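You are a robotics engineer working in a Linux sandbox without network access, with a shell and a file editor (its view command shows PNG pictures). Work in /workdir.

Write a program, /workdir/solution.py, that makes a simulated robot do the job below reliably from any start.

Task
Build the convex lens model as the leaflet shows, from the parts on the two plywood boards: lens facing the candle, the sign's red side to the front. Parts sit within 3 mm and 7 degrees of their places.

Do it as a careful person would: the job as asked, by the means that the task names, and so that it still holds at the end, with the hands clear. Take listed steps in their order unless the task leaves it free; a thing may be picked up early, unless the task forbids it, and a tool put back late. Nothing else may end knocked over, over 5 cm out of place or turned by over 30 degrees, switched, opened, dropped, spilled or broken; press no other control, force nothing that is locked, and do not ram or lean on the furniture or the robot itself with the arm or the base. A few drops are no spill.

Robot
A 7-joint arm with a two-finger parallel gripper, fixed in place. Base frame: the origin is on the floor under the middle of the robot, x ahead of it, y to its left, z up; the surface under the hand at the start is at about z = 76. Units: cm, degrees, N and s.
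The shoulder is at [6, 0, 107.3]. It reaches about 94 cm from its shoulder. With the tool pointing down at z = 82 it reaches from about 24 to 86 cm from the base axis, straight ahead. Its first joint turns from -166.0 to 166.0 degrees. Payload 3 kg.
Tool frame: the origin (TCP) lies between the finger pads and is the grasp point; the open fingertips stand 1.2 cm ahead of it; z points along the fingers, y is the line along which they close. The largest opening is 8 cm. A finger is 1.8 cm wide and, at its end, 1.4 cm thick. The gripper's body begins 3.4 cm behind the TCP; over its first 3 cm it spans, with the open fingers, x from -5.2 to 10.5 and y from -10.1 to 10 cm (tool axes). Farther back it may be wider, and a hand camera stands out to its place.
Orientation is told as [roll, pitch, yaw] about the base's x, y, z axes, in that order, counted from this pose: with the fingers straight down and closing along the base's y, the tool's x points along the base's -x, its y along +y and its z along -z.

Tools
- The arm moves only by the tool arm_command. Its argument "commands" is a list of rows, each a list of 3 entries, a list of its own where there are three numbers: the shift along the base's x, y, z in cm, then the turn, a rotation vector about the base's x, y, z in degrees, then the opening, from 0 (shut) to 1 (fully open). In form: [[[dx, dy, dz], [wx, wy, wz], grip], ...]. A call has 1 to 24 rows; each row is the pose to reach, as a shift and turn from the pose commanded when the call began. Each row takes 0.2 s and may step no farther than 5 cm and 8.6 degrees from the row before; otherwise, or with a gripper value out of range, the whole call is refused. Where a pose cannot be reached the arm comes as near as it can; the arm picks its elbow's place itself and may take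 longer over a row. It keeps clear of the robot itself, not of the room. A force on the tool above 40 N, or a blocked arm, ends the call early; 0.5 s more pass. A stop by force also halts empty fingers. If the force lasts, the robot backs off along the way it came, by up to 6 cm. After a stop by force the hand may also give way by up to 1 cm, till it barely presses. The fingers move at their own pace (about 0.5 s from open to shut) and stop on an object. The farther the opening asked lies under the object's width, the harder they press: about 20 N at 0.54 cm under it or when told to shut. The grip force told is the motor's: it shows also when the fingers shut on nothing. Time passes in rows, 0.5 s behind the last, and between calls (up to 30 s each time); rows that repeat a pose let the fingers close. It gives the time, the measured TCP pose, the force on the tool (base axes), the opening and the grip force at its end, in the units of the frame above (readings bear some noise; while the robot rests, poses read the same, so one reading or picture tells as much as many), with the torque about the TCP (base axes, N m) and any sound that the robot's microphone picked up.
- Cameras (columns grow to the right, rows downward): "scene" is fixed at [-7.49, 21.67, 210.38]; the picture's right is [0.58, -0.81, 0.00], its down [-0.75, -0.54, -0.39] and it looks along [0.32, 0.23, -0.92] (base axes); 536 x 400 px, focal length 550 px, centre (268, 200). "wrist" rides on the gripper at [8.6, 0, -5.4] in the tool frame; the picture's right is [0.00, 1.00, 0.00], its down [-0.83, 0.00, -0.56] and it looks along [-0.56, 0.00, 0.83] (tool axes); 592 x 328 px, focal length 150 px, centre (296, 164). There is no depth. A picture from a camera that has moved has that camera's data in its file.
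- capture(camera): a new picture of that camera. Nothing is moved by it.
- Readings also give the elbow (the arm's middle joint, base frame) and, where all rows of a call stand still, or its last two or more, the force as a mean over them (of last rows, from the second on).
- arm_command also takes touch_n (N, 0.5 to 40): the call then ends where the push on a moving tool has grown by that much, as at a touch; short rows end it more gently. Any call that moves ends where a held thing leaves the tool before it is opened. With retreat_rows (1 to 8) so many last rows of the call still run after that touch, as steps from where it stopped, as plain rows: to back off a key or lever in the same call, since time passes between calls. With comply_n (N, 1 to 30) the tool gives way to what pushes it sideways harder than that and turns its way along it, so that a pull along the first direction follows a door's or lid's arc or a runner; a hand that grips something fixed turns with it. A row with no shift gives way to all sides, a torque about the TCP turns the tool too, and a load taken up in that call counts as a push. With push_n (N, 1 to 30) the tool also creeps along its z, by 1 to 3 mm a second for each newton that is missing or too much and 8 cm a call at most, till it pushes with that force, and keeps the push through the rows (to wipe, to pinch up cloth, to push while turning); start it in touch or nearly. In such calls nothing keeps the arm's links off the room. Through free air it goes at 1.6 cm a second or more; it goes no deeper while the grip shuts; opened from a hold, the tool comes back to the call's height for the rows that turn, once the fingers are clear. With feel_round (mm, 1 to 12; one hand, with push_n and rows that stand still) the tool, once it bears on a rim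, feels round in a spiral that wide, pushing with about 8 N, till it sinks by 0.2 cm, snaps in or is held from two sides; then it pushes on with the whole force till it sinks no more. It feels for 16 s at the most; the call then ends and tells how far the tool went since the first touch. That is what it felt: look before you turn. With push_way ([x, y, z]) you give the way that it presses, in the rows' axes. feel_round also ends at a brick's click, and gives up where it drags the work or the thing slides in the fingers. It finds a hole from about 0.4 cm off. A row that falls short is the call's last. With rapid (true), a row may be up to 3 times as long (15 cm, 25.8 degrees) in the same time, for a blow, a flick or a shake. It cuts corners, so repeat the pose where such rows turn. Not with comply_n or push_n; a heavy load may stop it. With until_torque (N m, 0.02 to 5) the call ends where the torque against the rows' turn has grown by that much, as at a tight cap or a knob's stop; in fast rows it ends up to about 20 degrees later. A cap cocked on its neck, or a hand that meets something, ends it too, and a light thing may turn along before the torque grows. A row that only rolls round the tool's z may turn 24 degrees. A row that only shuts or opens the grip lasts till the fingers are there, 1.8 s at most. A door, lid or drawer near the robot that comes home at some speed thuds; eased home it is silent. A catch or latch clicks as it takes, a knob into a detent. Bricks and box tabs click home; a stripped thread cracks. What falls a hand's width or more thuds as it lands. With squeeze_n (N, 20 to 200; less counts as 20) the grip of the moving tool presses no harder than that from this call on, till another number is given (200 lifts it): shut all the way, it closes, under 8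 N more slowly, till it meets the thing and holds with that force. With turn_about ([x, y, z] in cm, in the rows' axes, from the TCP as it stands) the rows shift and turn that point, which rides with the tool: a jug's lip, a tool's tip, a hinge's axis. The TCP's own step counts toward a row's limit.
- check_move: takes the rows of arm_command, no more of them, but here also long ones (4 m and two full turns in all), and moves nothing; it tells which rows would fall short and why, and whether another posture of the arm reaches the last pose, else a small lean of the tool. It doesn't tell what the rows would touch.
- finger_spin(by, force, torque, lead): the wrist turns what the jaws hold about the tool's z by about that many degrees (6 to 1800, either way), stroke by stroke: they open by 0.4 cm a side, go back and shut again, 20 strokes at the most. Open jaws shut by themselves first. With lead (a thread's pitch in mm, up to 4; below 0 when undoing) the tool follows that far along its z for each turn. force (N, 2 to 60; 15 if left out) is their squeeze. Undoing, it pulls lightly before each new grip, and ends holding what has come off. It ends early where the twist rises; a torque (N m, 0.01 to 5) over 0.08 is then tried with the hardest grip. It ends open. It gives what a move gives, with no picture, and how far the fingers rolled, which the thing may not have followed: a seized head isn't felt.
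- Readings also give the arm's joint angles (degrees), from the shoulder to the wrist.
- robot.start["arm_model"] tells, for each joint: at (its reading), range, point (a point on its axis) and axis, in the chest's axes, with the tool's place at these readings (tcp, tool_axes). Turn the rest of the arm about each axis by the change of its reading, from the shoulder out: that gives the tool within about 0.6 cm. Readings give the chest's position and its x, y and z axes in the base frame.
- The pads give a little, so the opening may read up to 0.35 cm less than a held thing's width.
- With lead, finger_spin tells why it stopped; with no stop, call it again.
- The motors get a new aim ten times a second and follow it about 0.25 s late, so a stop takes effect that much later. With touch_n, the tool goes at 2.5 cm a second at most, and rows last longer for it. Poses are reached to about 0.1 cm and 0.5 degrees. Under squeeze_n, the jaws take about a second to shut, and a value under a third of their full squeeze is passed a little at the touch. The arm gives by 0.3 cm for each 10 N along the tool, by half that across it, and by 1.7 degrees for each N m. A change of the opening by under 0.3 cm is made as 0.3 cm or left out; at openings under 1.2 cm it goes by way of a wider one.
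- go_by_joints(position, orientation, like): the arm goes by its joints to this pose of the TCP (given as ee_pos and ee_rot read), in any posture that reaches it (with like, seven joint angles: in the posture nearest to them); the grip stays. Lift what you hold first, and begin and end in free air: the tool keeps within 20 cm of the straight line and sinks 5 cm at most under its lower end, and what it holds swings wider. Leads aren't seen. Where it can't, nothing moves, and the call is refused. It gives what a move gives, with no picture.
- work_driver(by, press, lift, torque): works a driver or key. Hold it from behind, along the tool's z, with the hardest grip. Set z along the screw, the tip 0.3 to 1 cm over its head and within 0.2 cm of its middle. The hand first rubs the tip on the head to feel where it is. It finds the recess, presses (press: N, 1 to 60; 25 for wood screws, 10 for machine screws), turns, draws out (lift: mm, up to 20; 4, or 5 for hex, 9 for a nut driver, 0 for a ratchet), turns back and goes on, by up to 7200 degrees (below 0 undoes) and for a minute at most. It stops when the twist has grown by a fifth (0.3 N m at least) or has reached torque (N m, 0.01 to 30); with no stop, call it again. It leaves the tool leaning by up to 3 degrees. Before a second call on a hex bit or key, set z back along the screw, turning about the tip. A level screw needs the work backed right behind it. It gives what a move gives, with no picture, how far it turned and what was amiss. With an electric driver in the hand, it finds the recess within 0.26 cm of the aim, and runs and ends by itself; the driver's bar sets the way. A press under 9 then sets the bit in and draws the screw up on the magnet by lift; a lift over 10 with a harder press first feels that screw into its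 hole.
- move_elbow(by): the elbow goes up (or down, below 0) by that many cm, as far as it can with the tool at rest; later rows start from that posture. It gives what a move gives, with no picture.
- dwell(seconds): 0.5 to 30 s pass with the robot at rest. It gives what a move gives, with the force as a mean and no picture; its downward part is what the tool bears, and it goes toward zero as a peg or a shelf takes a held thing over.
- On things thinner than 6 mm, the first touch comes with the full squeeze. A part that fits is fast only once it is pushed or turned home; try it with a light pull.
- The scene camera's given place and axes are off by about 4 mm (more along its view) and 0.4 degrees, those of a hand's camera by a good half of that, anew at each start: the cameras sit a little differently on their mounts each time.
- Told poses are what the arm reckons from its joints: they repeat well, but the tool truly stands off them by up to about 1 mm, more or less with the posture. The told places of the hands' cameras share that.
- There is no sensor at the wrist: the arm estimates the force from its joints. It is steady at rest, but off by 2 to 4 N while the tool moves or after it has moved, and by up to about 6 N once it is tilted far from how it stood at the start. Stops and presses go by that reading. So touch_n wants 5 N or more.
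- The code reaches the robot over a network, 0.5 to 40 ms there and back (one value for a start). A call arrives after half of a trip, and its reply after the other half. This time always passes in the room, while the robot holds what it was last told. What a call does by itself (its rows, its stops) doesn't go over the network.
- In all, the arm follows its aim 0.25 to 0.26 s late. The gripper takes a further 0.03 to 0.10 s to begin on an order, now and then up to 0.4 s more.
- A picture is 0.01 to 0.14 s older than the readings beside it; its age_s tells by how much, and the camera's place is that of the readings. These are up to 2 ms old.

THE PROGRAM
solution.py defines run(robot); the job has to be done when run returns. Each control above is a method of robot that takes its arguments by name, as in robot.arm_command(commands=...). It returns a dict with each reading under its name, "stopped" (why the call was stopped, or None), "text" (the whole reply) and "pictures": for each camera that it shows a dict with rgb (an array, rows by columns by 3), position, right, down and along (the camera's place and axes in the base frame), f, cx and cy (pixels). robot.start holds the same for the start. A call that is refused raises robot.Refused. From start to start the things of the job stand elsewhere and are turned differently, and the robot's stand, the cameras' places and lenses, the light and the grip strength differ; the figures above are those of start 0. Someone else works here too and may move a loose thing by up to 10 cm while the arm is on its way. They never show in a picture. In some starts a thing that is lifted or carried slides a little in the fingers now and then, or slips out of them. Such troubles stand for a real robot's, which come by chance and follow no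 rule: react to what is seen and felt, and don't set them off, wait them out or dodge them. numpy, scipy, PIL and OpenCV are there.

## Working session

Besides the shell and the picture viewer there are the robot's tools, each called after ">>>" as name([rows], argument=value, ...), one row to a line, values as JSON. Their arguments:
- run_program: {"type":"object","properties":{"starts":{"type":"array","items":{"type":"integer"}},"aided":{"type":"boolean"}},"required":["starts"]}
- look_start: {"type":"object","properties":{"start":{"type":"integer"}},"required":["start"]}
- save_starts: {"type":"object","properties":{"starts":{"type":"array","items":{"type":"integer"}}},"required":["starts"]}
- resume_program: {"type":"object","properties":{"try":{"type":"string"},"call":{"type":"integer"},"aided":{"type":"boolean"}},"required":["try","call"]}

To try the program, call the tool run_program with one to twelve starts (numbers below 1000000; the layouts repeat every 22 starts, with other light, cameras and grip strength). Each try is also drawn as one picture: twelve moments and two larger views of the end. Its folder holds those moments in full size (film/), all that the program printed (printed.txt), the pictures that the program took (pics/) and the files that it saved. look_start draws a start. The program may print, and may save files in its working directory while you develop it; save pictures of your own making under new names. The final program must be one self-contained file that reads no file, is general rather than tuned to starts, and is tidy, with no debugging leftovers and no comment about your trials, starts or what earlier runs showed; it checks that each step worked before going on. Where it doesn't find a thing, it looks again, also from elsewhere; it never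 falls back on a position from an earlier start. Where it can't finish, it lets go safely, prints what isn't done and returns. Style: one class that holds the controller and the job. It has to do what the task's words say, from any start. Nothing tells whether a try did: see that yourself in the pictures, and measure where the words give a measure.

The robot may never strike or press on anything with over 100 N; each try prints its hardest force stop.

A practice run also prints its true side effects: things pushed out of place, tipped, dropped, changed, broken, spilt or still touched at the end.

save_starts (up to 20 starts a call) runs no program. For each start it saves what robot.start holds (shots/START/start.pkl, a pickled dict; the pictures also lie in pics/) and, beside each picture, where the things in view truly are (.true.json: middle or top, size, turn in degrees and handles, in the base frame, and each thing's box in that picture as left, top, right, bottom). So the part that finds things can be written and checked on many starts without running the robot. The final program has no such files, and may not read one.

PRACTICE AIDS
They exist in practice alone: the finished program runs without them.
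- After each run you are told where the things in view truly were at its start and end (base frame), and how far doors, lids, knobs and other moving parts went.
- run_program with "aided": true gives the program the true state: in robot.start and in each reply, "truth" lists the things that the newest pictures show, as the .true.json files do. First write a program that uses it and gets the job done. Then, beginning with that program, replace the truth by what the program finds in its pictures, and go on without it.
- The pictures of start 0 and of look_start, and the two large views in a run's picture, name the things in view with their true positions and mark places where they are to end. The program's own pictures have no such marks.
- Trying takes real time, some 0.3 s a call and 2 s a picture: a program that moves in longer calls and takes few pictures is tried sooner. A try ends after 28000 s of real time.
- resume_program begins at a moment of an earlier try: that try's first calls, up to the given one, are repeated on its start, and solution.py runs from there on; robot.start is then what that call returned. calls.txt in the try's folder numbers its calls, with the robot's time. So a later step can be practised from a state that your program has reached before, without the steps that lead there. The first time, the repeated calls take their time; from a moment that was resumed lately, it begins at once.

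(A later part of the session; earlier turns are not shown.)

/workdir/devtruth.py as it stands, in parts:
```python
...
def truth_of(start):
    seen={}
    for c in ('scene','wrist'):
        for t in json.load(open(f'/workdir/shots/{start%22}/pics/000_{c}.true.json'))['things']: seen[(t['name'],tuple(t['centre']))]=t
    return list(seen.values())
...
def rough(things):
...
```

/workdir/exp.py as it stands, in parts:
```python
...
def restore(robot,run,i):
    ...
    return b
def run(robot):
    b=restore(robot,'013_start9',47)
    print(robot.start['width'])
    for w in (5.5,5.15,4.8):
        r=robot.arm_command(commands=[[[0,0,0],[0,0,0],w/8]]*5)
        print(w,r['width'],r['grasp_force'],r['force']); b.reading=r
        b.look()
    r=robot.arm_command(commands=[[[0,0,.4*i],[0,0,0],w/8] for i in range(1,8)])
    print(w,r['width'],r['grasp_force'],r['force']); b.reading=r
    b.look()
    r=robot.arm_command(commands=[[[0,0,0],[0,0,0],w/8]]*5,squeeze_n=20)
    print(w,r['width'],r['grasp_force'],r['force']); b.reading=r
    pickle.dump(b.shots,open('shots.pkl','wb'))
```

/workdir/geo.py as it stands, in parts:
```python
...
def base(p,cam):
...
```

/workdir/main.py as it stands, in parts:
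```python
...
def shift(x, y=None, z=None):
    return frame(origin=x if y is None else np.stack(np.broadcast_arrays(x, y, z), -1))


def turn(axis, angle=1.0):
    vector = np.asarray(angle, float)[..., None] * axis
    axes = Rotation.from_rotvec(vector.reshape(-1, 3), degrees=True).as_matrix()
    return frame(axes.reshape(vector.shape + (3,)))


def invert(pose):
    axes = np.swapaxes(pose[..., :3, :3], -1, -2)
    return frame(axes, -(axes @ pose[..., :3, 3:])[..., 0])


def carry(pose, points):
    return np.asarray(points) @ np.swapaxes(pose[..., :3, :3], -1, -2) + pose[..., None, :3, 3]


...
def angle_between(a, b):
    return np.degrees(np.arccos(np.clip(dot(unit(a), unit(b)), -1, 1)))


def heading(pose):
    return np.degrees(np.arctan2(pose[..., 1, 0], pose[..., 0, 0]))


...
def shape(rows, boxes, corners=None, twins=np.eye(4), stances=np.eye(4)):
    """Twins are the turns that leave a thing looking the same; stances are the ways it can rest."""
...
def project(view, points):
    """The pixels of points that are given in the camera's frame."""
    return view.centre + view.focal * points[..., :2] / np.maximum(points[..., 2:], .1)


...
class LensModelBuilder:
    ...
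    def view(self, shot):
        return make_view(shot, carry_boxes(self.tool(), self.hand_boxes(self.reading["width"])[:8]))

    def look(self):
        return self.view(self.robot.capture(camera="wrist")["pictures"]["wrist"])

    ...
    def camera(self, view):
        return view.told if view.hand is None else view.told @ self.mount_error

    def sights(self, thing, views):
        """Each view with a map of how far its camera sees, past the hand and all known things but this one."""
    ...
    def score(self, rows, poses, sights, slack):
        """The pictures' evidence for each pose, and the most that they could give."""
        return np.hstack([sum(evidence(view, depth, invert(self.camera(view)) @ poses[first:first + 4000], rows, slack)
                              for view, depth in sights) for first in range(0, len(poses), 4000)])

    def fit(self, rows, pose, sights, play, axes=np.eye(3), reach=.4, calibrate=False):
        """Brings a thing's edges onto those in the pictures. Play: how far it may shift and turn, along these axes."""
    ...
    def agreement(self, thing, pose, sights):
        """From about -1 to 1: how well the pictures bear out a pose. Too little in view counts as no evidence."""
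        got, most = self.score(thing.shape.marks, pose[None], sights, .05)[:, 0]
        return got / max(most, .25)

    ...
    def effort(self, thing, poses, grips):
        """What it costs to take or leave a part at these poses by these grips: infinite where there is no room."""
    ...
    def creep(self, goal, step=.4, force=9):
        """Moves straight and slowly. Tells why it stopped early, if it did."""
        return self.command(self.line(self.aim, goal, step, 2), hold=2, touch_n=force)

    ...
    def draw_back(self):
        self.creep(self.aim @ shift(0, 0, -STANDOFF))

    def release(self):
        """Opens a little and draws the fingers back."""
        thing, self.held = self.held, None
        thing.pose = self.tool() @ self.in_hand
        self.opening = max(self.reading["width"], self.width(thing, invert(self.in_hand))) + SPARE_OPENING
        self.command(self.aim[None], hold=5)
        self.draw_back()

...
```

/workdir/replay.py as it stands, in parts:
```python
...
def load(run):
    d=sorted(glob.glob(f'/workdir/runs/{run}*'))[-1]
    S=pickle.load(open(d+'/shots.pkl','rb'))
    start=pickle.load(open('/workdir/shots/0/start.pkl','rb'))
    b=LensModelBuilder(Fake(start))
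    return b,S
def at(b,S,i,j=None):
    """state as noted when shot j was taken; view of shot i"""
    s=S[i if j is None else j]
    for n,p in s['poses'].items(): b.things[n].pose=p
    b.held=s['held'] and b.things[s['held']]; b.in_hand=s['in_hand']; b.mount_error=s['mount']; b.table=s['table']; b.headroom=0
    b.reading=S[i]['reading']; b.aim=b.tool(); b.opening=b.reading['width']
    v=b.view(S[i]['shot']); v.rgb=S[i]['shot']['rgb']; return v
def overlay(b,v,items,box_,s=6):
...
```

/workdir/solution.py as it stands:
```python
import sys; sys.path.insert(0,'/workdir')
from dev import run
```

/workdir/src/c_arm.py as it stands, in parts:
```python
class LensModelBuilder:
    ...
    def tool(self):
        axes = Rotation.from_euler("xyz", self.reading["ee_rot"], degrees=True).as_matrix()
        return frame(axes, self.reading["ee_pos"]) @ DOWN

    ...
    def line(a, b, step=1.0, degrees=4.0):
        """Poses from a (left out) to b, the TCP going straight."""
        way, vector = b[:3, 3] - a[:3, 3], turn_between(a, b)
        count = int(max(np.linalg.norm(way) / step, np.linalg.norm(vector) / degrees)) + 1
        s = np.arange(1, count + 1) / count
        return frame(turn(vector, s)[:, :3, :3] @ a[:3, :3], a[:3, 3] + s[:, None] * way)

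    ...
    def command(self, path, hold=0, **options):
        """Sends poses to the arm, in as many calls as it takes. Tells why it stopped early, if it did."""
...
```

View /workdir/runs/015_start5/film.png

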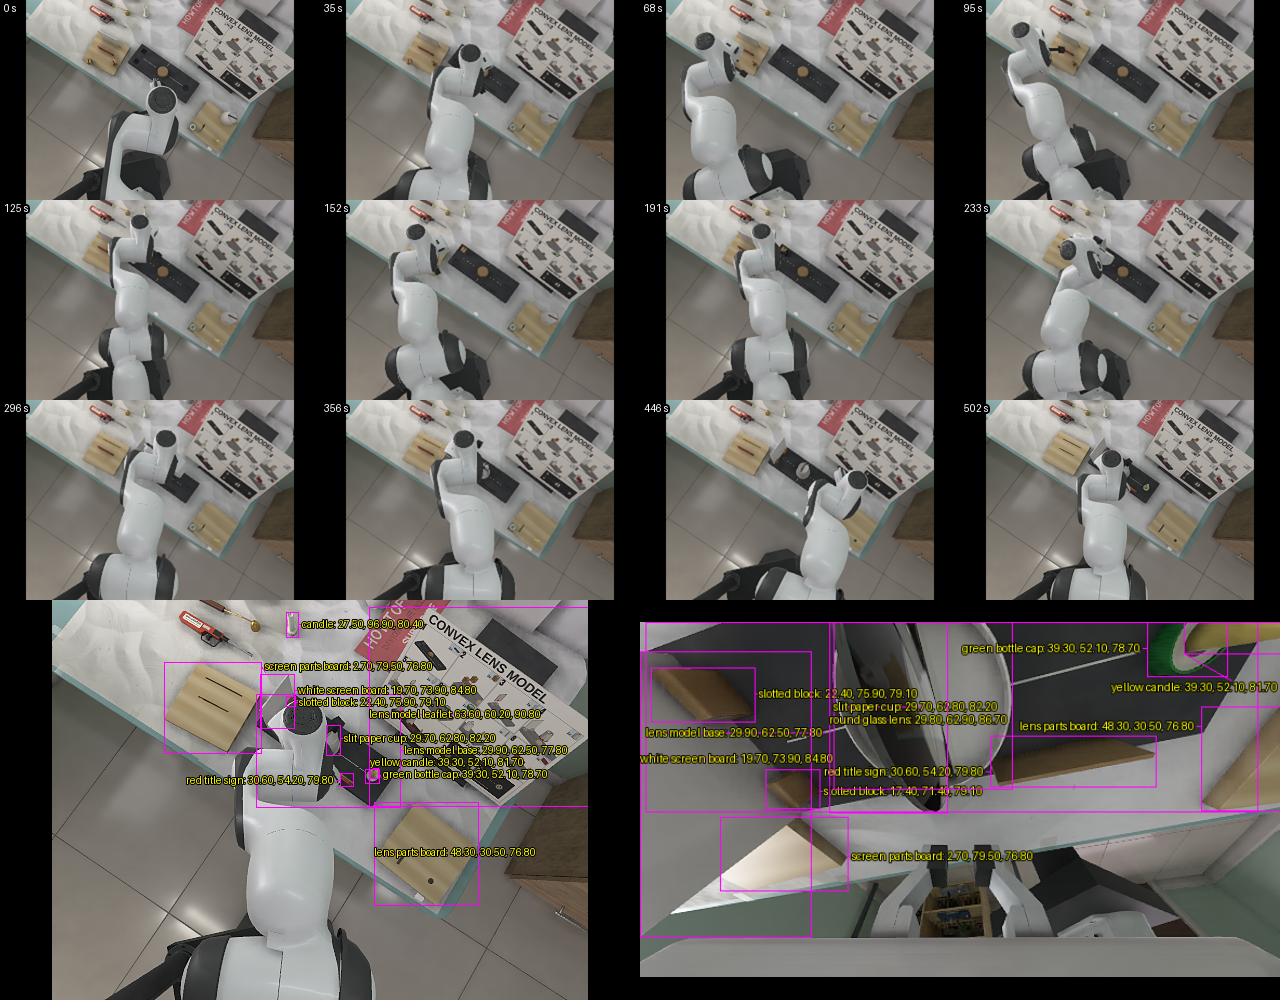

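```bash
cd /workdir; awk '$2>222 && $2<240 || $2>268 && $2<294' runs/015_start5/calls.txt | tr '\n' ';'
python - <<'E'
s=open('exp.py').read()
s=s[:s.index('def run')]+'''def run(robot):
    b=restore(robot,'015_start5',43); b.held=None
    def cmd(rows,**k):
        r=robot.arm_command(commands=rows,**k); b.reading=r
        print(r['clock'],r['ee_pos'],r['width'],r['grasp_force'],r['force'],(r['stopped'] or '')[:90]); return r
    print(robot.start['width'])
    g=4.8/8
    cmd([[[0,0,0],[0,0,0],5.5/8]]*3)
    cmd([[[0,0,0],[0,0,0],g]]*5)
    cmd([[[0,0,.3*i],[0,0,0],g] for i in range(1,8)],touch_n=15)
    cmd([[[0,0,-.1*i],[0,0,0],g] for i in range(1,12)],touch_n=7)
    cmd([[[0,0,0],[0,0,0],g]]*3)
    cmd([[[0,0,-.1*i],[0,0,0],g] for i in range(1,18)],touch_n=5)
    cmd([[[0,0,0],[0,0,0],g]]*3)
    cmd([[[0,0,.1*i],[0,0,0],g] for i in range(1,8)],touch_n=15)
    cmd([[[0,0,0],[0,0,0],g]]*3)
'''
open('exp.py','w').write(s)
E
echo "import sys; sys.path.insert(0,'/workdir')
from exp import run" > solution.py
```

```text
104 222.4 s move_elbow;105 222.4 s capture;106 224.1 s arm_command;107 224.1 s capture;108 225.6 s arm_command;109 226.7 s arm_command;110 227.8 s arm_command;111 232.7 s arm_command;112 233.6 s arm_command;113 235.5 s arm_command;114 238.4 s arm_command;128 268.4 s arm_command;129 271.5 s arm_command;130 271.5 s capture;131 273.6 s arm_command;132 276.3 s arm_command;133 276.3 s capture;134 280.2 s arm_command;135 281.2 s move_elbow;136 281.2 s capture;137 282.9 s arm_command;138 282.9 s capture;139 284.2 s arm_command;140 285.4 s arm_command;141 286.5 s arm_command;142 290.3 s arm_command;143 291.2 s arm_command;144 293.1 s arm_command;
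```

>>> resume_program(try="015_start5", call=130)

```text
start 5: the program ran to its end; ended at 288 s after 9 calls; force stops 0; side effects: lm cup is still touched; picture: runs/016_start5/film.png
truly, at the start (base frame, cm): lens model base middle [29.9, 62.5, 77.8], turned -48.0 degrees; slotted block middle [-6.2, 76.0, 79.2], turned -4.0 degrees; slotted block middle [6.1, 72.8, 79.2], turned -166.0 degrees; white screen board middle [6.5, 84.0, 82.1], turned -40.0 degrees; red title sign middle [3.0, 79.9, 78.9], turned -40.0 degrees; slit paper cup middle [56.5, 32.9, 81.4], turned -38.0 degrees; round glass lens middle [42.4, 30.8, 78.9], turned -140.0 degrees; green bottle cap middle [37.9, 32.2, 78.5], turned 5.0 degrees; yellow candle middle [47.6, 23.5, 80.0], turned 130.0 degrees; lens parts board middle [48.3, 30.5, 76.8], turned -50.0 degrees
truly, at the end (base frame, cm): lens model base middle [29.9, 62.5, 77.8], turned -48.0 degrees; slotted block middle [22.4, 75.9, 79.1], turned -48.0 degrees; slotted block middle [17.4, 71.4, 79.1], turned 132.0 degrees; white screen board middle [19.7, 73.9, 84.8], turned -138.0 degrees; red title sign middle [3.0, 79.9, 78.9], turned -40.0 degrees; slit paper cup middle [56.5, 32.9, 82.1], turned -39.0 degrees; round glass lens middle [42.4, 30.8, 78.9], turned -140.0 degrees; green bottle cap middle [37.9, 32.2, 78.5], turned 5.0 degrees; yellow candle middle [47.6, 23.5, 80.0], turned 130.0 degrees; lens parts board middle [48.3, 30.5, 76.8], turned -50.0 degrees; lens model leaflet middle [63.6, 60.2, 90.8], turned -50.0 degrees; base board middle [72.2, 66.8, 76.8], turned -52.0 degrees
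truly, parts that move: lighter trigger slides from 0 (shut) to 8 (open) mm: -0 at the start, -0 to -0 on the way, -0 at the end
6.61
273.0 [56.6, 32.93, 84.52] 5.49 0.0 [-0.1, 0.4, 0.7] 
274.4 [56.6, 32.93, 84.53] 4.76 1.7 [-0.1, 0.3, 0.7] stopped in row 4: the held thing left the tool; the commanded pose is now the measured one
276.8 [56.57, 32.91, 86.69] 4.9 7.0 [-0.6, -0.1, -1.7] 
279.5 [56.57, 32.94, 85.51] 4.9 6.8 [0.0, -0.1, 3.3] 
280.6 [56.56, 32.93, 85.52] 4.9 6.6 [-0.1, -0.1, 3.3] 
283.8 [56.54, 32.96, 84.57] 4.9 6.8 [-0.7, 0.2, 3.6] stopped in row 13: the force on the tool changed by as much as was asked; the commanded po
284.9 [56.55, 32.96, 84.57] 4.9 6.9 [-0.7, 0.1, 2.7] 
286.8 [56.56, 32.88, 85.22] 4.9 6.8 [-1.0, 0.6, 1.2] 
287.9 [56.56, 32.89, 85.21] 4.9 6.6 [-1.0, 0.6, 1.2]
```

```bash
cd /workdir; cat > r1.py <<'E'
from replay import *
b,S=load('015_start5')
ims=[]
for i,j in((43,44),(46,47)):
    v=at(b,S,i,i); t=b.things['cup']
    ims.append(overlay(b,v,[(t,b.tool()@b.in_hand if b.held else t.pose),(b.base,b.base.pose)],(215,110,385,320),3))
for i in (47,48):
    v=at(b,S,i,49); t=b.things['cup']
    c=project(v,carry(invert(b.camera(v)),carry(t.pose,[(0,0,3.8)])))[0].astype(int); c=np.clip(c,(85,105),(500,220))
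    ims.append(overlay(b,v,[(t,t.pose),(b.base,b.base.pose)],(c[0]-85,c[1]-105,c[0]+85,c[1]+105),3))
cv2.imwrite('v/a.png',np.vstack([np.hstack(ims[:2]),np.hstack(ims[2:])]))
E
python r1.py
```

```text
(no output)
```

View /workdir/v/a.png

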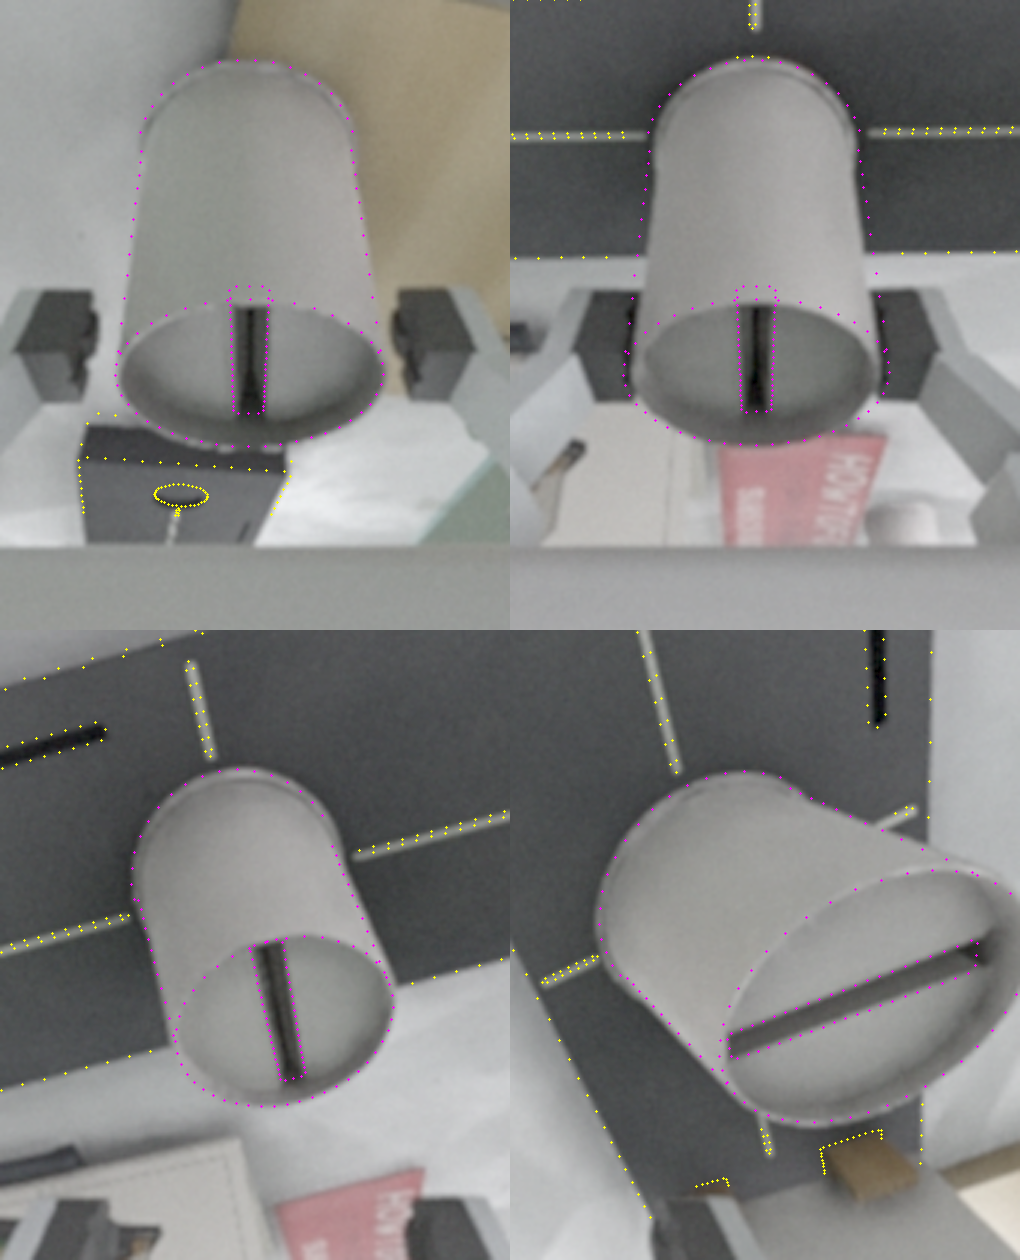

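```bash
cd /workdir; python - <<'E'
s=open('exp.py').read()
s=s[:s.index('def run')]+'''def run(robot):
    b=restore(robot,'015_start5',46); b.held=None
    def cmd(rows,**k):
        r=robot.arm_command(commands=rows,**k); b.reading=r
        print(r['clock'],r['ee_pos'],r['width'],r['grasp_force'],r['force'],(r['stopped'] or '')[:90]); return r
    print(robot.start['width'],robot.start['ee_pos'])
    g=4.8/8
    for k in range(5): cmd([[[0,0,-.1*min(i,3)],[0,0,0],g] for i in range(1,6)])
    cmd([[[0,0,0],[0,0,0],6.6/8]]*5)
    cmd([[[0,0,.4*i],[0,0,0],6.6/8] for i in range(1,8)])
'''
open('exp.py','w').write(s)
E
```

```text
(no output)
```

>>> resume_program(try="015_start5", call=141)

```text
start 5: the program ran to its end; ended at 298 s after 7 calls; force stops 0; side effects: none; picture: runs/017_start5/film.png
truly, at the start (base frame, cm): lens model base middle [29.9, 62.5, 77.8], turned -48.0 degrees; slotted block middle [-6.2, 76.0, 79.2], turned -4.0 degrees; slotted block middle [6.1, 72.8, 79.2], turned -166.0 degrees; white screen board middle [6.5, 84.0, 82.1], turned -40.0 degrees; red title sign middle [3.0, 79.9, 78.9], turned -40.0 degrees; slit paper cup middle [56.5, 32.9, 81.4], turned -38.0 degrees; round glass lens middle [42.4, 30.8, 78.9], turned -140.0 degrees; green bottle cap middle [37.9, 32.2, 78.5], turned 5.0 degrees; yellow candle middle [47.6, 23.5, 80.0], turned 130.0 degrees; lens parts board middle [48.3, 30.5, 76.8], turned -50.0 degrees
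truly, at the end (base frame, cm): lens model base middle [29.9, 62.5, 77.8], turned -48.0 degrees; slotted block middle [22.4, 75.9, 79.1], turned -48.0 degrees; slotted block middle [17.4, 71.4, 79.1], turned 132.0 degrees; white screen board middle [19.7, 73.9, 84.8], turned -138.0 degrees; red title sign middle [3.0, 79.9, 78.9], turned -40.0 degrees; slit paper cup middle [29.7, 63.0, 82.2], turned -138.0 degrees; round glass lens middle [42.4, 30.8, 78.9], turned -140.0 degrees; green bottle cap middle [37.9, 32.2, 78.5], turned 5.0 degrees; yellow candle middle [47.6, 23.5, 80.0], turned 130.0 degrees; screen parts board middle [2.7, 79.5, 76.8], turned -40.0 degrees; lens model leaflet middle [63.6, 60.2, 90.8], turned -50.0 degrees; candle middle [27.5, 96.9, 80.4], turned -25.0 degrees; lens parts board middle [48.3, 30.5, 76.8], turned -50.0 degrees; card sign middle [59.2, 93.4, 76.4], turned -45.0 degrees; base board middle [72.2, 66.8, 76.8], turned -52.0 degrees
truly, parts that move: lighter trigger slides from 0 (shut) to 8 (open) mm: -0 at the start, -0 to -0 on the way, -0 at the end
4.9 [29.78, 62.94, 86.52]
288.0 [29.76, 62.97, 86.34] 4.9 6.5 [0.6, -0.8, 5.0] 
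290.0 [29.77, 63.03, 85.95] 5.04 13.0 [0.7, 0.8, 3.8] 
291.5 [29.78, 63.0, 85.62] 5.35 21.0 [0.2, 1.2, 2.9] 
293.0 [29.78, 63.02, 85.46] 5.35 19.7 [-1.4, 0.8, 5.9] 
294.5 [29.76, 63.03, 85.44] 5.35 20.1 [-2.4, -1.3, 11.4] 
296.4 [29.74, 63.01, 85.44] 6.54 0.0 [-0.6, 1.1, 3.3] 
298.3 [29.7, 62.99, 87.8] 6.54 0.1 [-1.4, 0.3, 0.2]
```

```bash
cd /workdir; python - <<'E'
s=open('exp.py').read()
s=s[:s.index('def run')]+'''def run(robot):
    b=restore(robot,'015_start5',37); b.held=None
    def cmd(rows,**k):
        r=robot.arm_command(commands=rows,**k); b.reading=r
        print(r['clock'],r['ee_pos'],r['width'],r['grasp_force'],r['force'],r['wrist_torque'],(r['stopped'] or '')[:90]); return r
    def see():
        r=robot.capture(camera='wrist'); b.view(r['pictures']['wrist'])
        print([t['centre'] for t in r['truth'] if 'white' in t['name']])
    T=b.tool(); print('pad tilt',np.degrees(T[2,1]), b.base.pose[:3,0]@T[:3,1])
    see()
    cmd([[[0,0,0],[0,0,0],1.5/8]]*5); see()
    cmd([[[0,0,0],[0,0,0],.55/8]]*5); see()
    cmd([[[0,0,0],[0,0,0],1.5/8]]*5); see()
    b.opening=1.5; b.draw_back(); see()
    pickle.dump(b.shots,open('shots.pkl','wb'))
'''
open('exp.py','w').write(s)
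E
```

```text
(no output)
```

>>> resume_program(try="015_start5", call=112, aided=true)

```text
start 5: the program ran to its end; ended at 242 s after 9 calls; force stops 0; side effects: none; picture: runs/018_start5/film.png
truly, at the start (base frame, cm): lens model base middle [29.9, 62.5, 77.8], turned -48.0 degrees; slotted block middle [-6.2, 76.0, 79.2], turned -4.0 degrees; slotted block middle [6.1, 72.8, 79.2], turned -166.0 degrees; white screen board middle [6.5, 84.0, 82.1], turned -40.0 degrees; red title sign middle [3.0, 79.9, 78.9], turned -40.0 degrees; slit paper cup middle [56.5, 32.9, 81.4], turned -38.0 degrees; round glass lens middle [42.4, 30.8, 78.9], turned -140.0 degrees; green bottle cap middle [37.9, 32.2, 78.5], turned 5.0 degrees; yellow candle middle [47.6, 23.5, 80.0], turned 130.0 degrees; lens parts board middle [48.3, 30.5, 76.8], turned -50.0 degrees
truly, at the end (base frame, cm): lens model base middle [29.9, 62.5, 77.8], turned -48.0 degrees; slotted block middle [22.4, 75.9, 79.1], turned -48.0 degrees; slotted block middle [17.4, 71.4, 79.1], turned 132.0 degrees; white screen board middle [19.8, 73.8, 84.8], turned -138.0 degrees; red title sign middle [3.0, 79.9, 78.9], turned -40.0 degrees; slit paper cup middle [56.5, 32.9, 81.4], turned -38.0 degrees; round glass lens middle [42.4, 30.8, 78.9], turned -140.0 degrees; green bottle cap middle [37.9, 32.2, 78.5], turned 5.0 degrees; yellow candle middle [47.6, 23.5, 80.0], turned 130.0 degrees; screen parts board middle [2.7, 79.5, 76.8], turned -40.0 degrees; candle middle [27.5, 96.9, 80.4], turned -25.0 degrees; lighter trigger middle [5.1, 99.3, 77.0], slid to -0.0 (shut 0.0, open 0.8); gas lighter middle [6.4, 98.6, 77.0], turned -45.0 degrees; candle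 snuffer middle [11.6, 105.6, 77.4], turned -41.0 degrees; steel dish middle [24.0, 111.7, 77.1], turned -45.0 degrees
truly, parts that move: lighter trigger slides from 0 (shut) to 8 (open) mm: -0 at the start, -0 to -0 on the way, -0 at the end
pad tilt -0.5196057452914741 -0.9999413407111211
[[19.9, 73.7, 84.8]]
235.4 [19.98, 73.7, 89.22] 1.47 0.0 [-1.3, -1.1, 1.9] [-0.05, 0.02, -0.04] 
[[19.7, 73.9, 84.8]]
237.2 [19.99, 73.7, 89.22] 0.73 0.0 [-1.4, -1.1, 1.8] [-0.05, 0.0, -0.05] 
[[19.8, 73.7, 84.8]]
239.1 [19.99, 73.7, 89.22] 1.5 0.1 [-1.4, -1.1, 1.8] [-0.05, 0.02, -0.05] 
[[19.8, 73.8, 84.8]]
[[19.8, 73.8, 84.8]]
```

```bash
cd /workdir; cat > r1.py <<'E'
from replay import *
b,S=load('018_start5')
ims=[]
for i in range(5):
    v=at(b,S,i,i)
    im=cv2.resize(v.rgb[40:300,266:330,::-1],None,fx=4,fy=4,interpolation=cv2.INTER_CUBIC)
    ims.append(im)
cv2.imwrite('v/a.png',np.hstack(ims))
E
python r1.py
```

```text
(no output)
```

View /workdir/v/a.png

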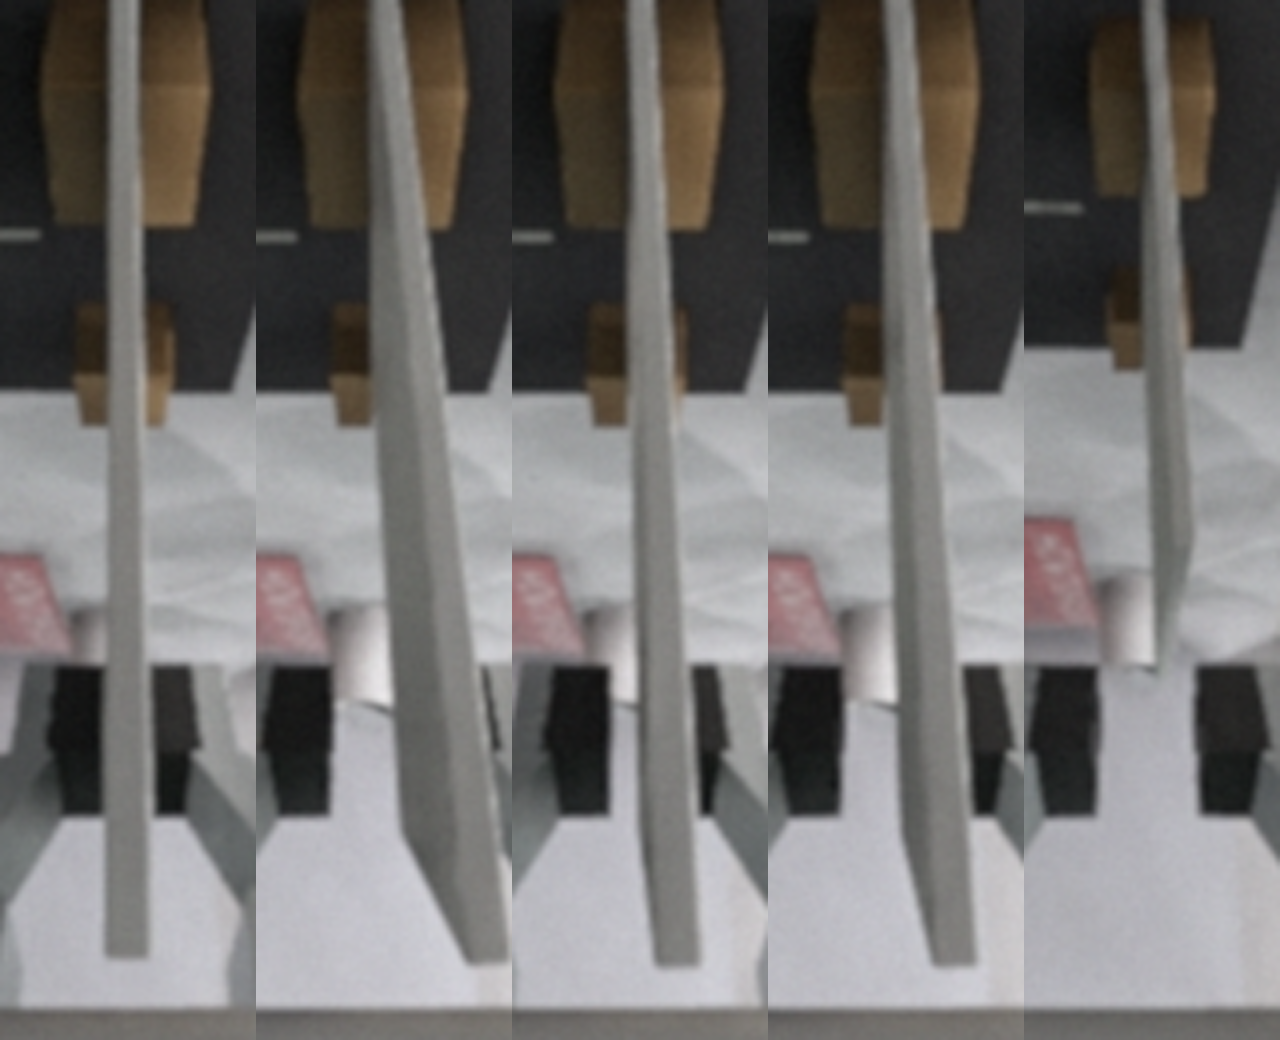

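```bash
cd /workdir; python - <<'E'
from devtruth import *
o=[]
for s in range(22):
    P=rough(truth_of(s))
    if 'screen' in P and 'sign' in P: o.append((invert(P['sign'])@P['screen'])[1,3])
print(np.round(o,2),np.mean(o))
s=open('exp.py').read()
s=s[:s.index('def run')]+'''def run(robot):
    b=restore(robot,'015_start5',37); t=b.held; b.held=None
    nominal=b.base.pose@t.place
    def cmd(rows,**k):
        r=robot.arm_command(commands=rows,**k); b.reading=r; return r
    def see(tag):
        v=b.look(); S=b.sights(t,[v])
        c=nominal@shift(0,0,-5.75)@turn(X,np.arange(-5,5.1,.5))@shift(0,0,5.75)
        c=c[b.score(t.shape.marks,c,S,.03)[0].argmax()]
        p=b.fit(t.shape.marks,c,S,(.15,.15,.05,2,.2,1),nominal[:3,:3],.15)
        q=invert(nominal)@p
        print(tag,'w',b.reading['width'],'lean',np.degrees(q[1,2]).round(1),'mid',(q[1,3]*10).round(1),'foot',(carry(q,[(0,0,-5.75)])[0,1]*10).round(1),'ag',b.agreement(t,p,S).round(2),'tool',((invert(nominal)@b.tool())[1,3]*10).round(1))
    def grip(w,n=5): cmd([[[0,0,0],[0,0,0],w/8]]*n)
    see('held')
    grip(.7); see('.7')
    b.reading=robot.dwell(seconds=5); see('dwell')
    grip(1.5); see('open')
    b.reading=robot.dwell(seconds=20); see('dwell')
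    grip(.4); see('.4')
    grip(1.5); see('open')
    b.reading=robot.dwell(seconds=20); see('dwell')
    grip(0); see('shut')
    grip(1.5); see('open')
    b.reading=robot.dwell(seconds=20); see('dwell')
    pickle.dump(b.shots,open('shots.pkl','wb'))
'''
open('exp.py','w').write(s)
E
```

```text
[5.37 5.33 5.37 5.37 5.38 5.39 5.3  5.31 5.3  5.36 5.36 5.32 5.3  5.28
 5.33 5.31 5.23 5.31 5.3  5.23 5.3  5.3 ] 5.32202669426801
```

>>> resume_program(try="015_start5", call=112)

```text
start 5: the program ran to its end; ended at 314 s after 21 calls; force stops 0; side effects: lm screen is still touched; picture: runs/019_start5/film.png
truly, at the start (base frame, cm): lens model base middle [29.9, 62.5, 77.8], turned -48.0 degrees; slotted block middle [-6.2, 76.0, 79.2], turned -4.0 degrees; slotted block middle [6.1, 72.8, 79.2], turned -166.0 degrees; white screen board middle [6.5, 84.0, 82.1], turned -40.0 degrees; red title sign middle [3.0, 79.9, 78.9], turned -40.0 degrees; slit paper cup middle [56.5, 32.9, 81.4], turned -38.0 degrees; round glass lens middle [42.4, 30.8, 78.9], turned -140.0 degrees; green bottle cap middle [37.9, 32.2, 78.5], turned 5.0 degrees; yellow candle middle [47.6, 23.5, 80.0], turned 130.0 degrees; lens parts board middle [48.3, 30.5, 76.8], turned -50.0 degrees
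truly, at the end (base frame, cm): lens model base middle [29.9, 62.5, 77.8], turned -48.0 degrees; slotted block middle [22.4, 75.9, 79.1], turned -48.0 degrees; slotted block middle [17.4, 71.4, 79.1], turned 132.0 degrees; white screen board middle [19.7, 73.9, 84.8], turned -138.0 degrees; slit paper cup middle [56.5, 32.9, 81.4], turned -38.0 degrees; round glass lens middle [42.4, 30.8, 78.9], turned -140.0 degrees; green bottle cap middle [37.9, 32.2, 78.5], turned 5.0 degrees; yellow candle middle [47.6, 23.5, 80.0], turned 130.0 degrees; screen parts board middle [2.7, 79.5, 76.8], turned -40.0 degrees; candle middle [27.5, 96.9, 80.4], turned -25.0 degrees; lighter trigger middle [5.1, 99.3, 77.0], slid to -0.0 (shut 0.0, open 0.8); gas lighter middle [6.4, 98.6, 77.0], turned -45.0 degrees; candle snuffer middle [11.6, 105.6, 77.4], turned -41.0 degrees; steel dish middle [24.0, 111.7, 77.1], turned -45.0 degrees; convex lens middle [53.6, 102.6, 84.2], turned -35.0 degrees; paper lens cup middle [53.3, 101.8, 79.8], turned -21.0 degrees
truly, parts that move: lighter trigger slides from 0 (shut) to 8 (open) mm: -0 at the start, -0 to -0 on the way, -0 at the end
held w 0.28 lean -0.2 mid 0.0 foot 0.2 ag 0.88 tool -0.5
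.7 w 0.73 lean 1.5 mid 1.1 foot -0.4 ag 0.85 tool -0.6
dwell w 0.73 lean 1.5 mid 1.1 foot -0.5 ag 0.86 tool -0.6
open w 1.54 lean 3.4 mid 3.3 foot -0.0 ag 0.91 tool -0.6
dwell w 1.54 lean 3.4 mid 3.3 foot -0.0 ag 0.91 tool -0.6
.4 w 0.56 lean 0.9 mid 0.7 foot -0.2 ag 0.86 tool -0.6
open w 1.47 lean 3.0 mid 3.0 foot -0.0 ag 0.9 tool -0.6
dwell w 1.47 lean 3.0 mid 3.0 foot -0.0 ag 0.9 tool -0.6
shut w 0.28 lean -0.3 mid -0.1 foot 0.2 ag 0.87 tool -0.6
open w 1.47 lean 3.2 mid 3.2 foot -0.0 ag 0.92 tool -0.6
dwell w 1.47 lean 3.2 mid 3.2 foot -0.0 ag 0.92 tool -0.6
```

```bash
cd /workdir; python - <<'E'
s=open('exp.py').read()
s=s[:s.index("    see('held')")].replace("'ag',","'yaw',heading(q).round(1),'ag',")+'''    see('held')
    for angle in (1.5,2.5,-2.5):
        b.held=t; b.aim=b.tool()
        c=(b.base.pose@t.place)[:3,3]
        goal=shift(c)@turn(Z,angle)@shift(-c)@T0 if angle!=1.5 else shift(c)@turn(Z,angle)@shift(-c)@b.aim
        if angle==1.5: T0=b.aim
        b.command(b.line(b.aim,goal,1,.5),hold=3); b.held=None
        see(f'twist {angle}'); print(b.reading['wrist_torque'])
        grip(1.5); b.reading=robot.dwell(seconds=5); see('open')
        grip(0)
    grip(1.5); b.aim=b.tool(); b.opening=1.5; b.draw_back(); see('back')
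    pickle.dump(b.shots,open('shots.pkl','wb'))
'''
open('exp.py','w').write(s)
E
```

```text
(no output)
```

>>> resume_program(try="015_start5", call=112)

```text
start 5: the program ran to its end; ended at 274 s after 22 calls; force stops 0; side effects: none; picture: runs/020_start5/film.png
truly, at the start (base frame, cm): lens model base middle [29.9, 62.5, 77.8], turned -48.0 degrees; slotted block middle [-6.2, 76.0, 79.2], turned -4.0 degrees; slotted block middle [6.1, 72.8, 79.2], turned -166.0 degrees; white screen board middle [6.5, 84.0, 82.1], turned -40.0 degrees; red title sign middle [3.0, 79.9, 78.9], turned -40.0 degrees; slit paper cup middle [56.5, 32.9, 81.4], turned -38.0 degrees; round glass lens middle [42.4, 30.8, 78.9], turned -140.0 degrees; green bottle cap middle [37.9, 32.2, 78.5], turned 5.0 degrees; yellow candle middle [47.6, 23.5, 80.0], turned 130.0 degrees; lens parts board middle [48.3, 30.5, 76.8], turned -50.0 degrees
truly, at the end (base frame, cm): lens model base middle [29.9, 62.5, 77.8], turned -48.0 degrees; slotted block middle [22.4, 75.9, 79.1], turned -49.0 degrees; slotted block middle [17.3, 71.4, 79.1], turned 131.0 degrees; white screen board middle [19.8, 73.8, 84.8], turned -139.0 degrees; red title sign middle [3.0, 79.9, 78.9], turned -40.0 degrees; slit paper cup middle [56.5, 32.9, 81.4], turned -38.0 degrees; round glass lens middle [42.4, 30.8, 78.9], turned -140.0 degrees; green bottle cap middle [37.9, 32.2, 78.5], turned 5.0 degrees; yellow candle middle [47.6, 23.5, 80.0], turned 130.0 degrees; screen parts board middle [2.7, 79.5, 76.8], turned -40.0 degrees; candle middle [27.5, 96.9, 80.4], turned -25.0 degrees; lighter trigger middle [5.1, 99.3, 77.0], slid to -0.0 (shut 0.0, open 0.8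); gas lighter middle [6.4, 98.6, 77.0], turned -45.0 degrees; candle snuffer middle [11.6, 105.6, 77.4], turned -41.0 degrees; steel dish middle [24.0, 111.7, 77.1], turned -45.0 degrees
truly, parts that move: lighter trigger slides from 0 (shut) to 8 (open) mm: -0 at the start, -0 to -0 on the way, -0 at the end
held w 0.28 lean -0.2 mid 0.0 foot 0.2 yaw -0.0 ag 0.88 tool -0.5
twist 1.5 w 0.28 lean 0.2 mid -0.9 foot -1.1 yaw 0.2 ag 0.86 tool -0.5
[-0.02, 0.28, -0.07]
open w 1.47 lean 0.1 mid -0.8 foot -0.9 yaw 0.1 ag 0.9 tool -0.4
twist 2.5 w 0.28 lean -0.1 mid -0.1 foot 0.1 yaw 1.7 ag 0.88 tool -0.1
[-0.03, 0.21, -0.26]
open w 1.47 lean -0.2 mid 0.6 foot 0.8 yaw 0.6 ag 0.87 tool -0.1
twist -2.5 w 0.28 lean 0.1 mid 1.4 foot 1.3 yaw -0.2 ag 0.88 tool -0.2
[0.04, 0.31, 0.11]
open w 1.47 lean -0.5 mid 0.8 foot 1.4 yaw -0.7 ag 0.81 tool -0.9
back w 1.47 lean 1.9 mid 1.7 foot -0.2 yaw -0.4 ag 0.8 tool 0.6
```

```bash
cd /workdir; python - <<'E'
s=open('exp.py').read()
s=s[:s.index("    see('held')")]+'''    c=(b.base.pose@t.place)[:3,3]; T0=b.tool()
    for angle in (-2.3,2.3):
        b.held=t; b.aim=b.tool()
        b.creep(shift(0,0,.2)@T0,.1)
        goal=shift(c)@turn(Z,angle)@shift(-c)@T0
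        b.command(b.line(b.aim,shift(0,0,.2)@goal,1,.5),hold=2)
        b.creep(goal,.1); b.held=None
        see(f'twist {angle}'); print(b.reading['wrist_torque'],b.reading['force'])
        grip(1.5); see('open'); b.reading=robot.dwell(seconds=20); see('dwell')
        here=b.aim; b.opening=1.5; b.draw_back(); see('back'); b.reading=robot.dwell(seconds=30); see('dwell')
        if angle<0: b.creep(here); grip(0)
    pickle.dump(b.shots,open('shots.pkl','wb'))
'''
open('exp.py','w').write(s)
E
```

```text
(no output)
```

>>> resume_program(try="015_start5", call=112)

```text
start 5: the program ran to its end; ended at 361 s after 26 calls; force stops 0; side effects: none; picture: runs/021_start5/film.png
truly, at the start (base frame, cm): lens model base middle [29.9, 62.5, 77.8], turned -48.0 degrees; slotted block middle [-6.2, 76.0, 79.2], turned -4.0 degrees; slotted block middle [6.1, 72.8, 79.2], turned -166.0 degrees; white screen board middle [6.5, 84.0, 82.1], turned -40.0 degrees; red title sign middle [3.0, 79.9, 78.9], turned -40.0 degrees; slit paper cup middle [56.5, 32.9, 81.4], turned -38.0 degrees; round glass lens middle [42.4, 30.8, 78.9], turned -140.0 degrees; green bottle cap middle [37.9, 32.2, 78.5], turned 5.0 degrees; yellow candle middle [47.6, 23.5, 80.0], turned 130.0 degrees; lens parts board middle [48.3, 30.5, 76.8], turned -50.0 degrees
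truly, at the end (base frame, cm): lens model base middle [29.9, 62.5, 77.8], turned -48.0 degrees; slotted block middle [22.4, 76.0, 79.1], turned -47.0 degrees; slotted block middle [17.4, 71.4, 79.1], turned 133.0 degrees; white screen board middle [19.8, 73.7, 84.8], turned -138.0 degrees; red title sign middle [3.0, 79.9, 78.9], turned -40.0 degrees; slit paper cup middle [56.5, 32.9, 81.4], turned -38.0 degrees; round glass lens middle [42.4, 30.8, 78.9], turned -140.0 degrees; green bottle cap middle [37.9, 32.2, 78.5], turned 5.0 degrees; yellow candle middle [47.6, 23.5, 80.0], turned 130.0 degrees; screen parts board middle [2.7, 79.5, 76.8], turned -40.0 degrees; candle middle [27.5, 96.9, 80.4], turned -25.0 degrees; lighter trigger middle [5.1, 99.3, 77.0], slid to -0.0 (shut 0.0, open 0.8); gas lighter middle [6.4, 98.6, 77.0], turned -45.0 degrees; candle snuffer middle [11.6, 105.6, 77.4], turned -41.0 degrees; steel dish middle [24.0, 111.7, 77.1], turned -45.0 degrees
truly, parts that move: lighter trigger slides from 0 (shut) to 8 (open) mm: -0 at the start, -0 to -0 on the way, -0 at the end
twist -2.3 w 0.28 lean -0.0 mid -0.4 foot -0.4 yaw 0.9 ag 0.48 tool -0.5
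[-0.08, 0.13, -0.07] [-1.7, -0.5, 4.6]
open w 1.47 lean -0.9 mid 0.5 foot 1.4 yaw -0.5 ag 0.5 tool -0.4
dwell w 1.47 lean -0.7 mid 0.5 foot 1.2 yaw -0.4 ag 0.52 tool -0.4
back w 1.47 lean -0.3 mid 0.4 foot 0.7 yaw -0.2 ag 0.56 tool 0.3
dwell w 1.47 lean -0.4 mid 0.3 foot 0.7 yaw -0.2 ag 0.55 tool 0.3
twist 2.3 w 0.28 lean -0.1 mid -1.0 foot -0.9 yaw 1.0 ag 0.9 tool -0.8
[-0.33, 0.34, -0.27] [-1.7, 1.0, 2.9]
open w 1.47 lean -0.2 mid 0.8 foot 1.0 yaw 0.5 ag 0.88 tool -0.9
dwell w 1.47 lean -0.2 mid 0.8 foot 1.0 yaw 0.5 ag 0.88 tool -0.9
back w 1.47 lean -0.1 mid 0.6 foot 0.7 yaw 0.5 ag 0.76 tool -1.6
dwell w 1.47 lean -0.2 mid 0.6 foot 0.8 yaw 0.6 ag 0.75 tool -1.7
```

```bash
cd /workdir
cat > r1.py <<'E'
from replay import *
b,S=load('015_start9')
v=at(b,S,55,56); T=b.things; t=T['lens']
for n in PARTS[:4]: T[n].seated=True
up=t.pose[2,:3]; t.pose=t.pose@turn(Z,np.degrees(np.arctan2(up[1],up[0])))
def show():
    c=b.effort(t,(np.stack([t.pose,b.goal(t)])[:,None]@t.shape.twins)[:,:,None],GRIPS['lens'].poses)
    for k in range(2):
        i,j=np.nonzero(np.isfinite(c[k])); print(k,[(a,e,round(float(angle_between((t.pose@t.shape.twins[a]@GRIPS['lens'].poses[e])[:3,2],-Z))),round(c[k,a,e],2)) for a,e in zip(i.tolist(),j.tolist())])
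show()
print({n:(invert(T['lens board'].pose)@T[n].pose)[:3,3] for n in ('cap','lens','candle')})
T['cap'].pose=None; show()
E
python r1.py
```

```text
0 []
1 [(11, 1, 165, np.float64(0.53)), (13, 0, 180, np.float64(0.45)), (13, 1, 180, np.float64(0.15)), (15, 1, 165, np.float64(0.55)), (34, 1, 165, np.float64(0.71)), (36, 0, 180, np.float64(0.55)), (36, 1, 180, np.float64(0.25)), (38, 1, 165, np.float64(0.55))]
{'cap': array([-7.96, -5.15,  0.88]), 'lens': array([-4.06, -4.33,  1.32]), 'candle': array([ 5. , -5. ,  2.4])}
0 [(31, 0, 45, np.float64(1.15)), (33, 1, 30, np.float64(0.71))]
1 [(11, 1, 165, np.float64(0.53)), (13, 0, 180, np.float64(0.45)), (13, 1, 180, np.float64(0.15)), (15, 1, 165, np.float64(0.55)), (34, 1, 165, np.float64(0.71)), (36, 0, 180, np.float64(0.55)), (36, 1, 180, np.float64(0.25)), (38, 1, 165, np.float64(0.55))]
```

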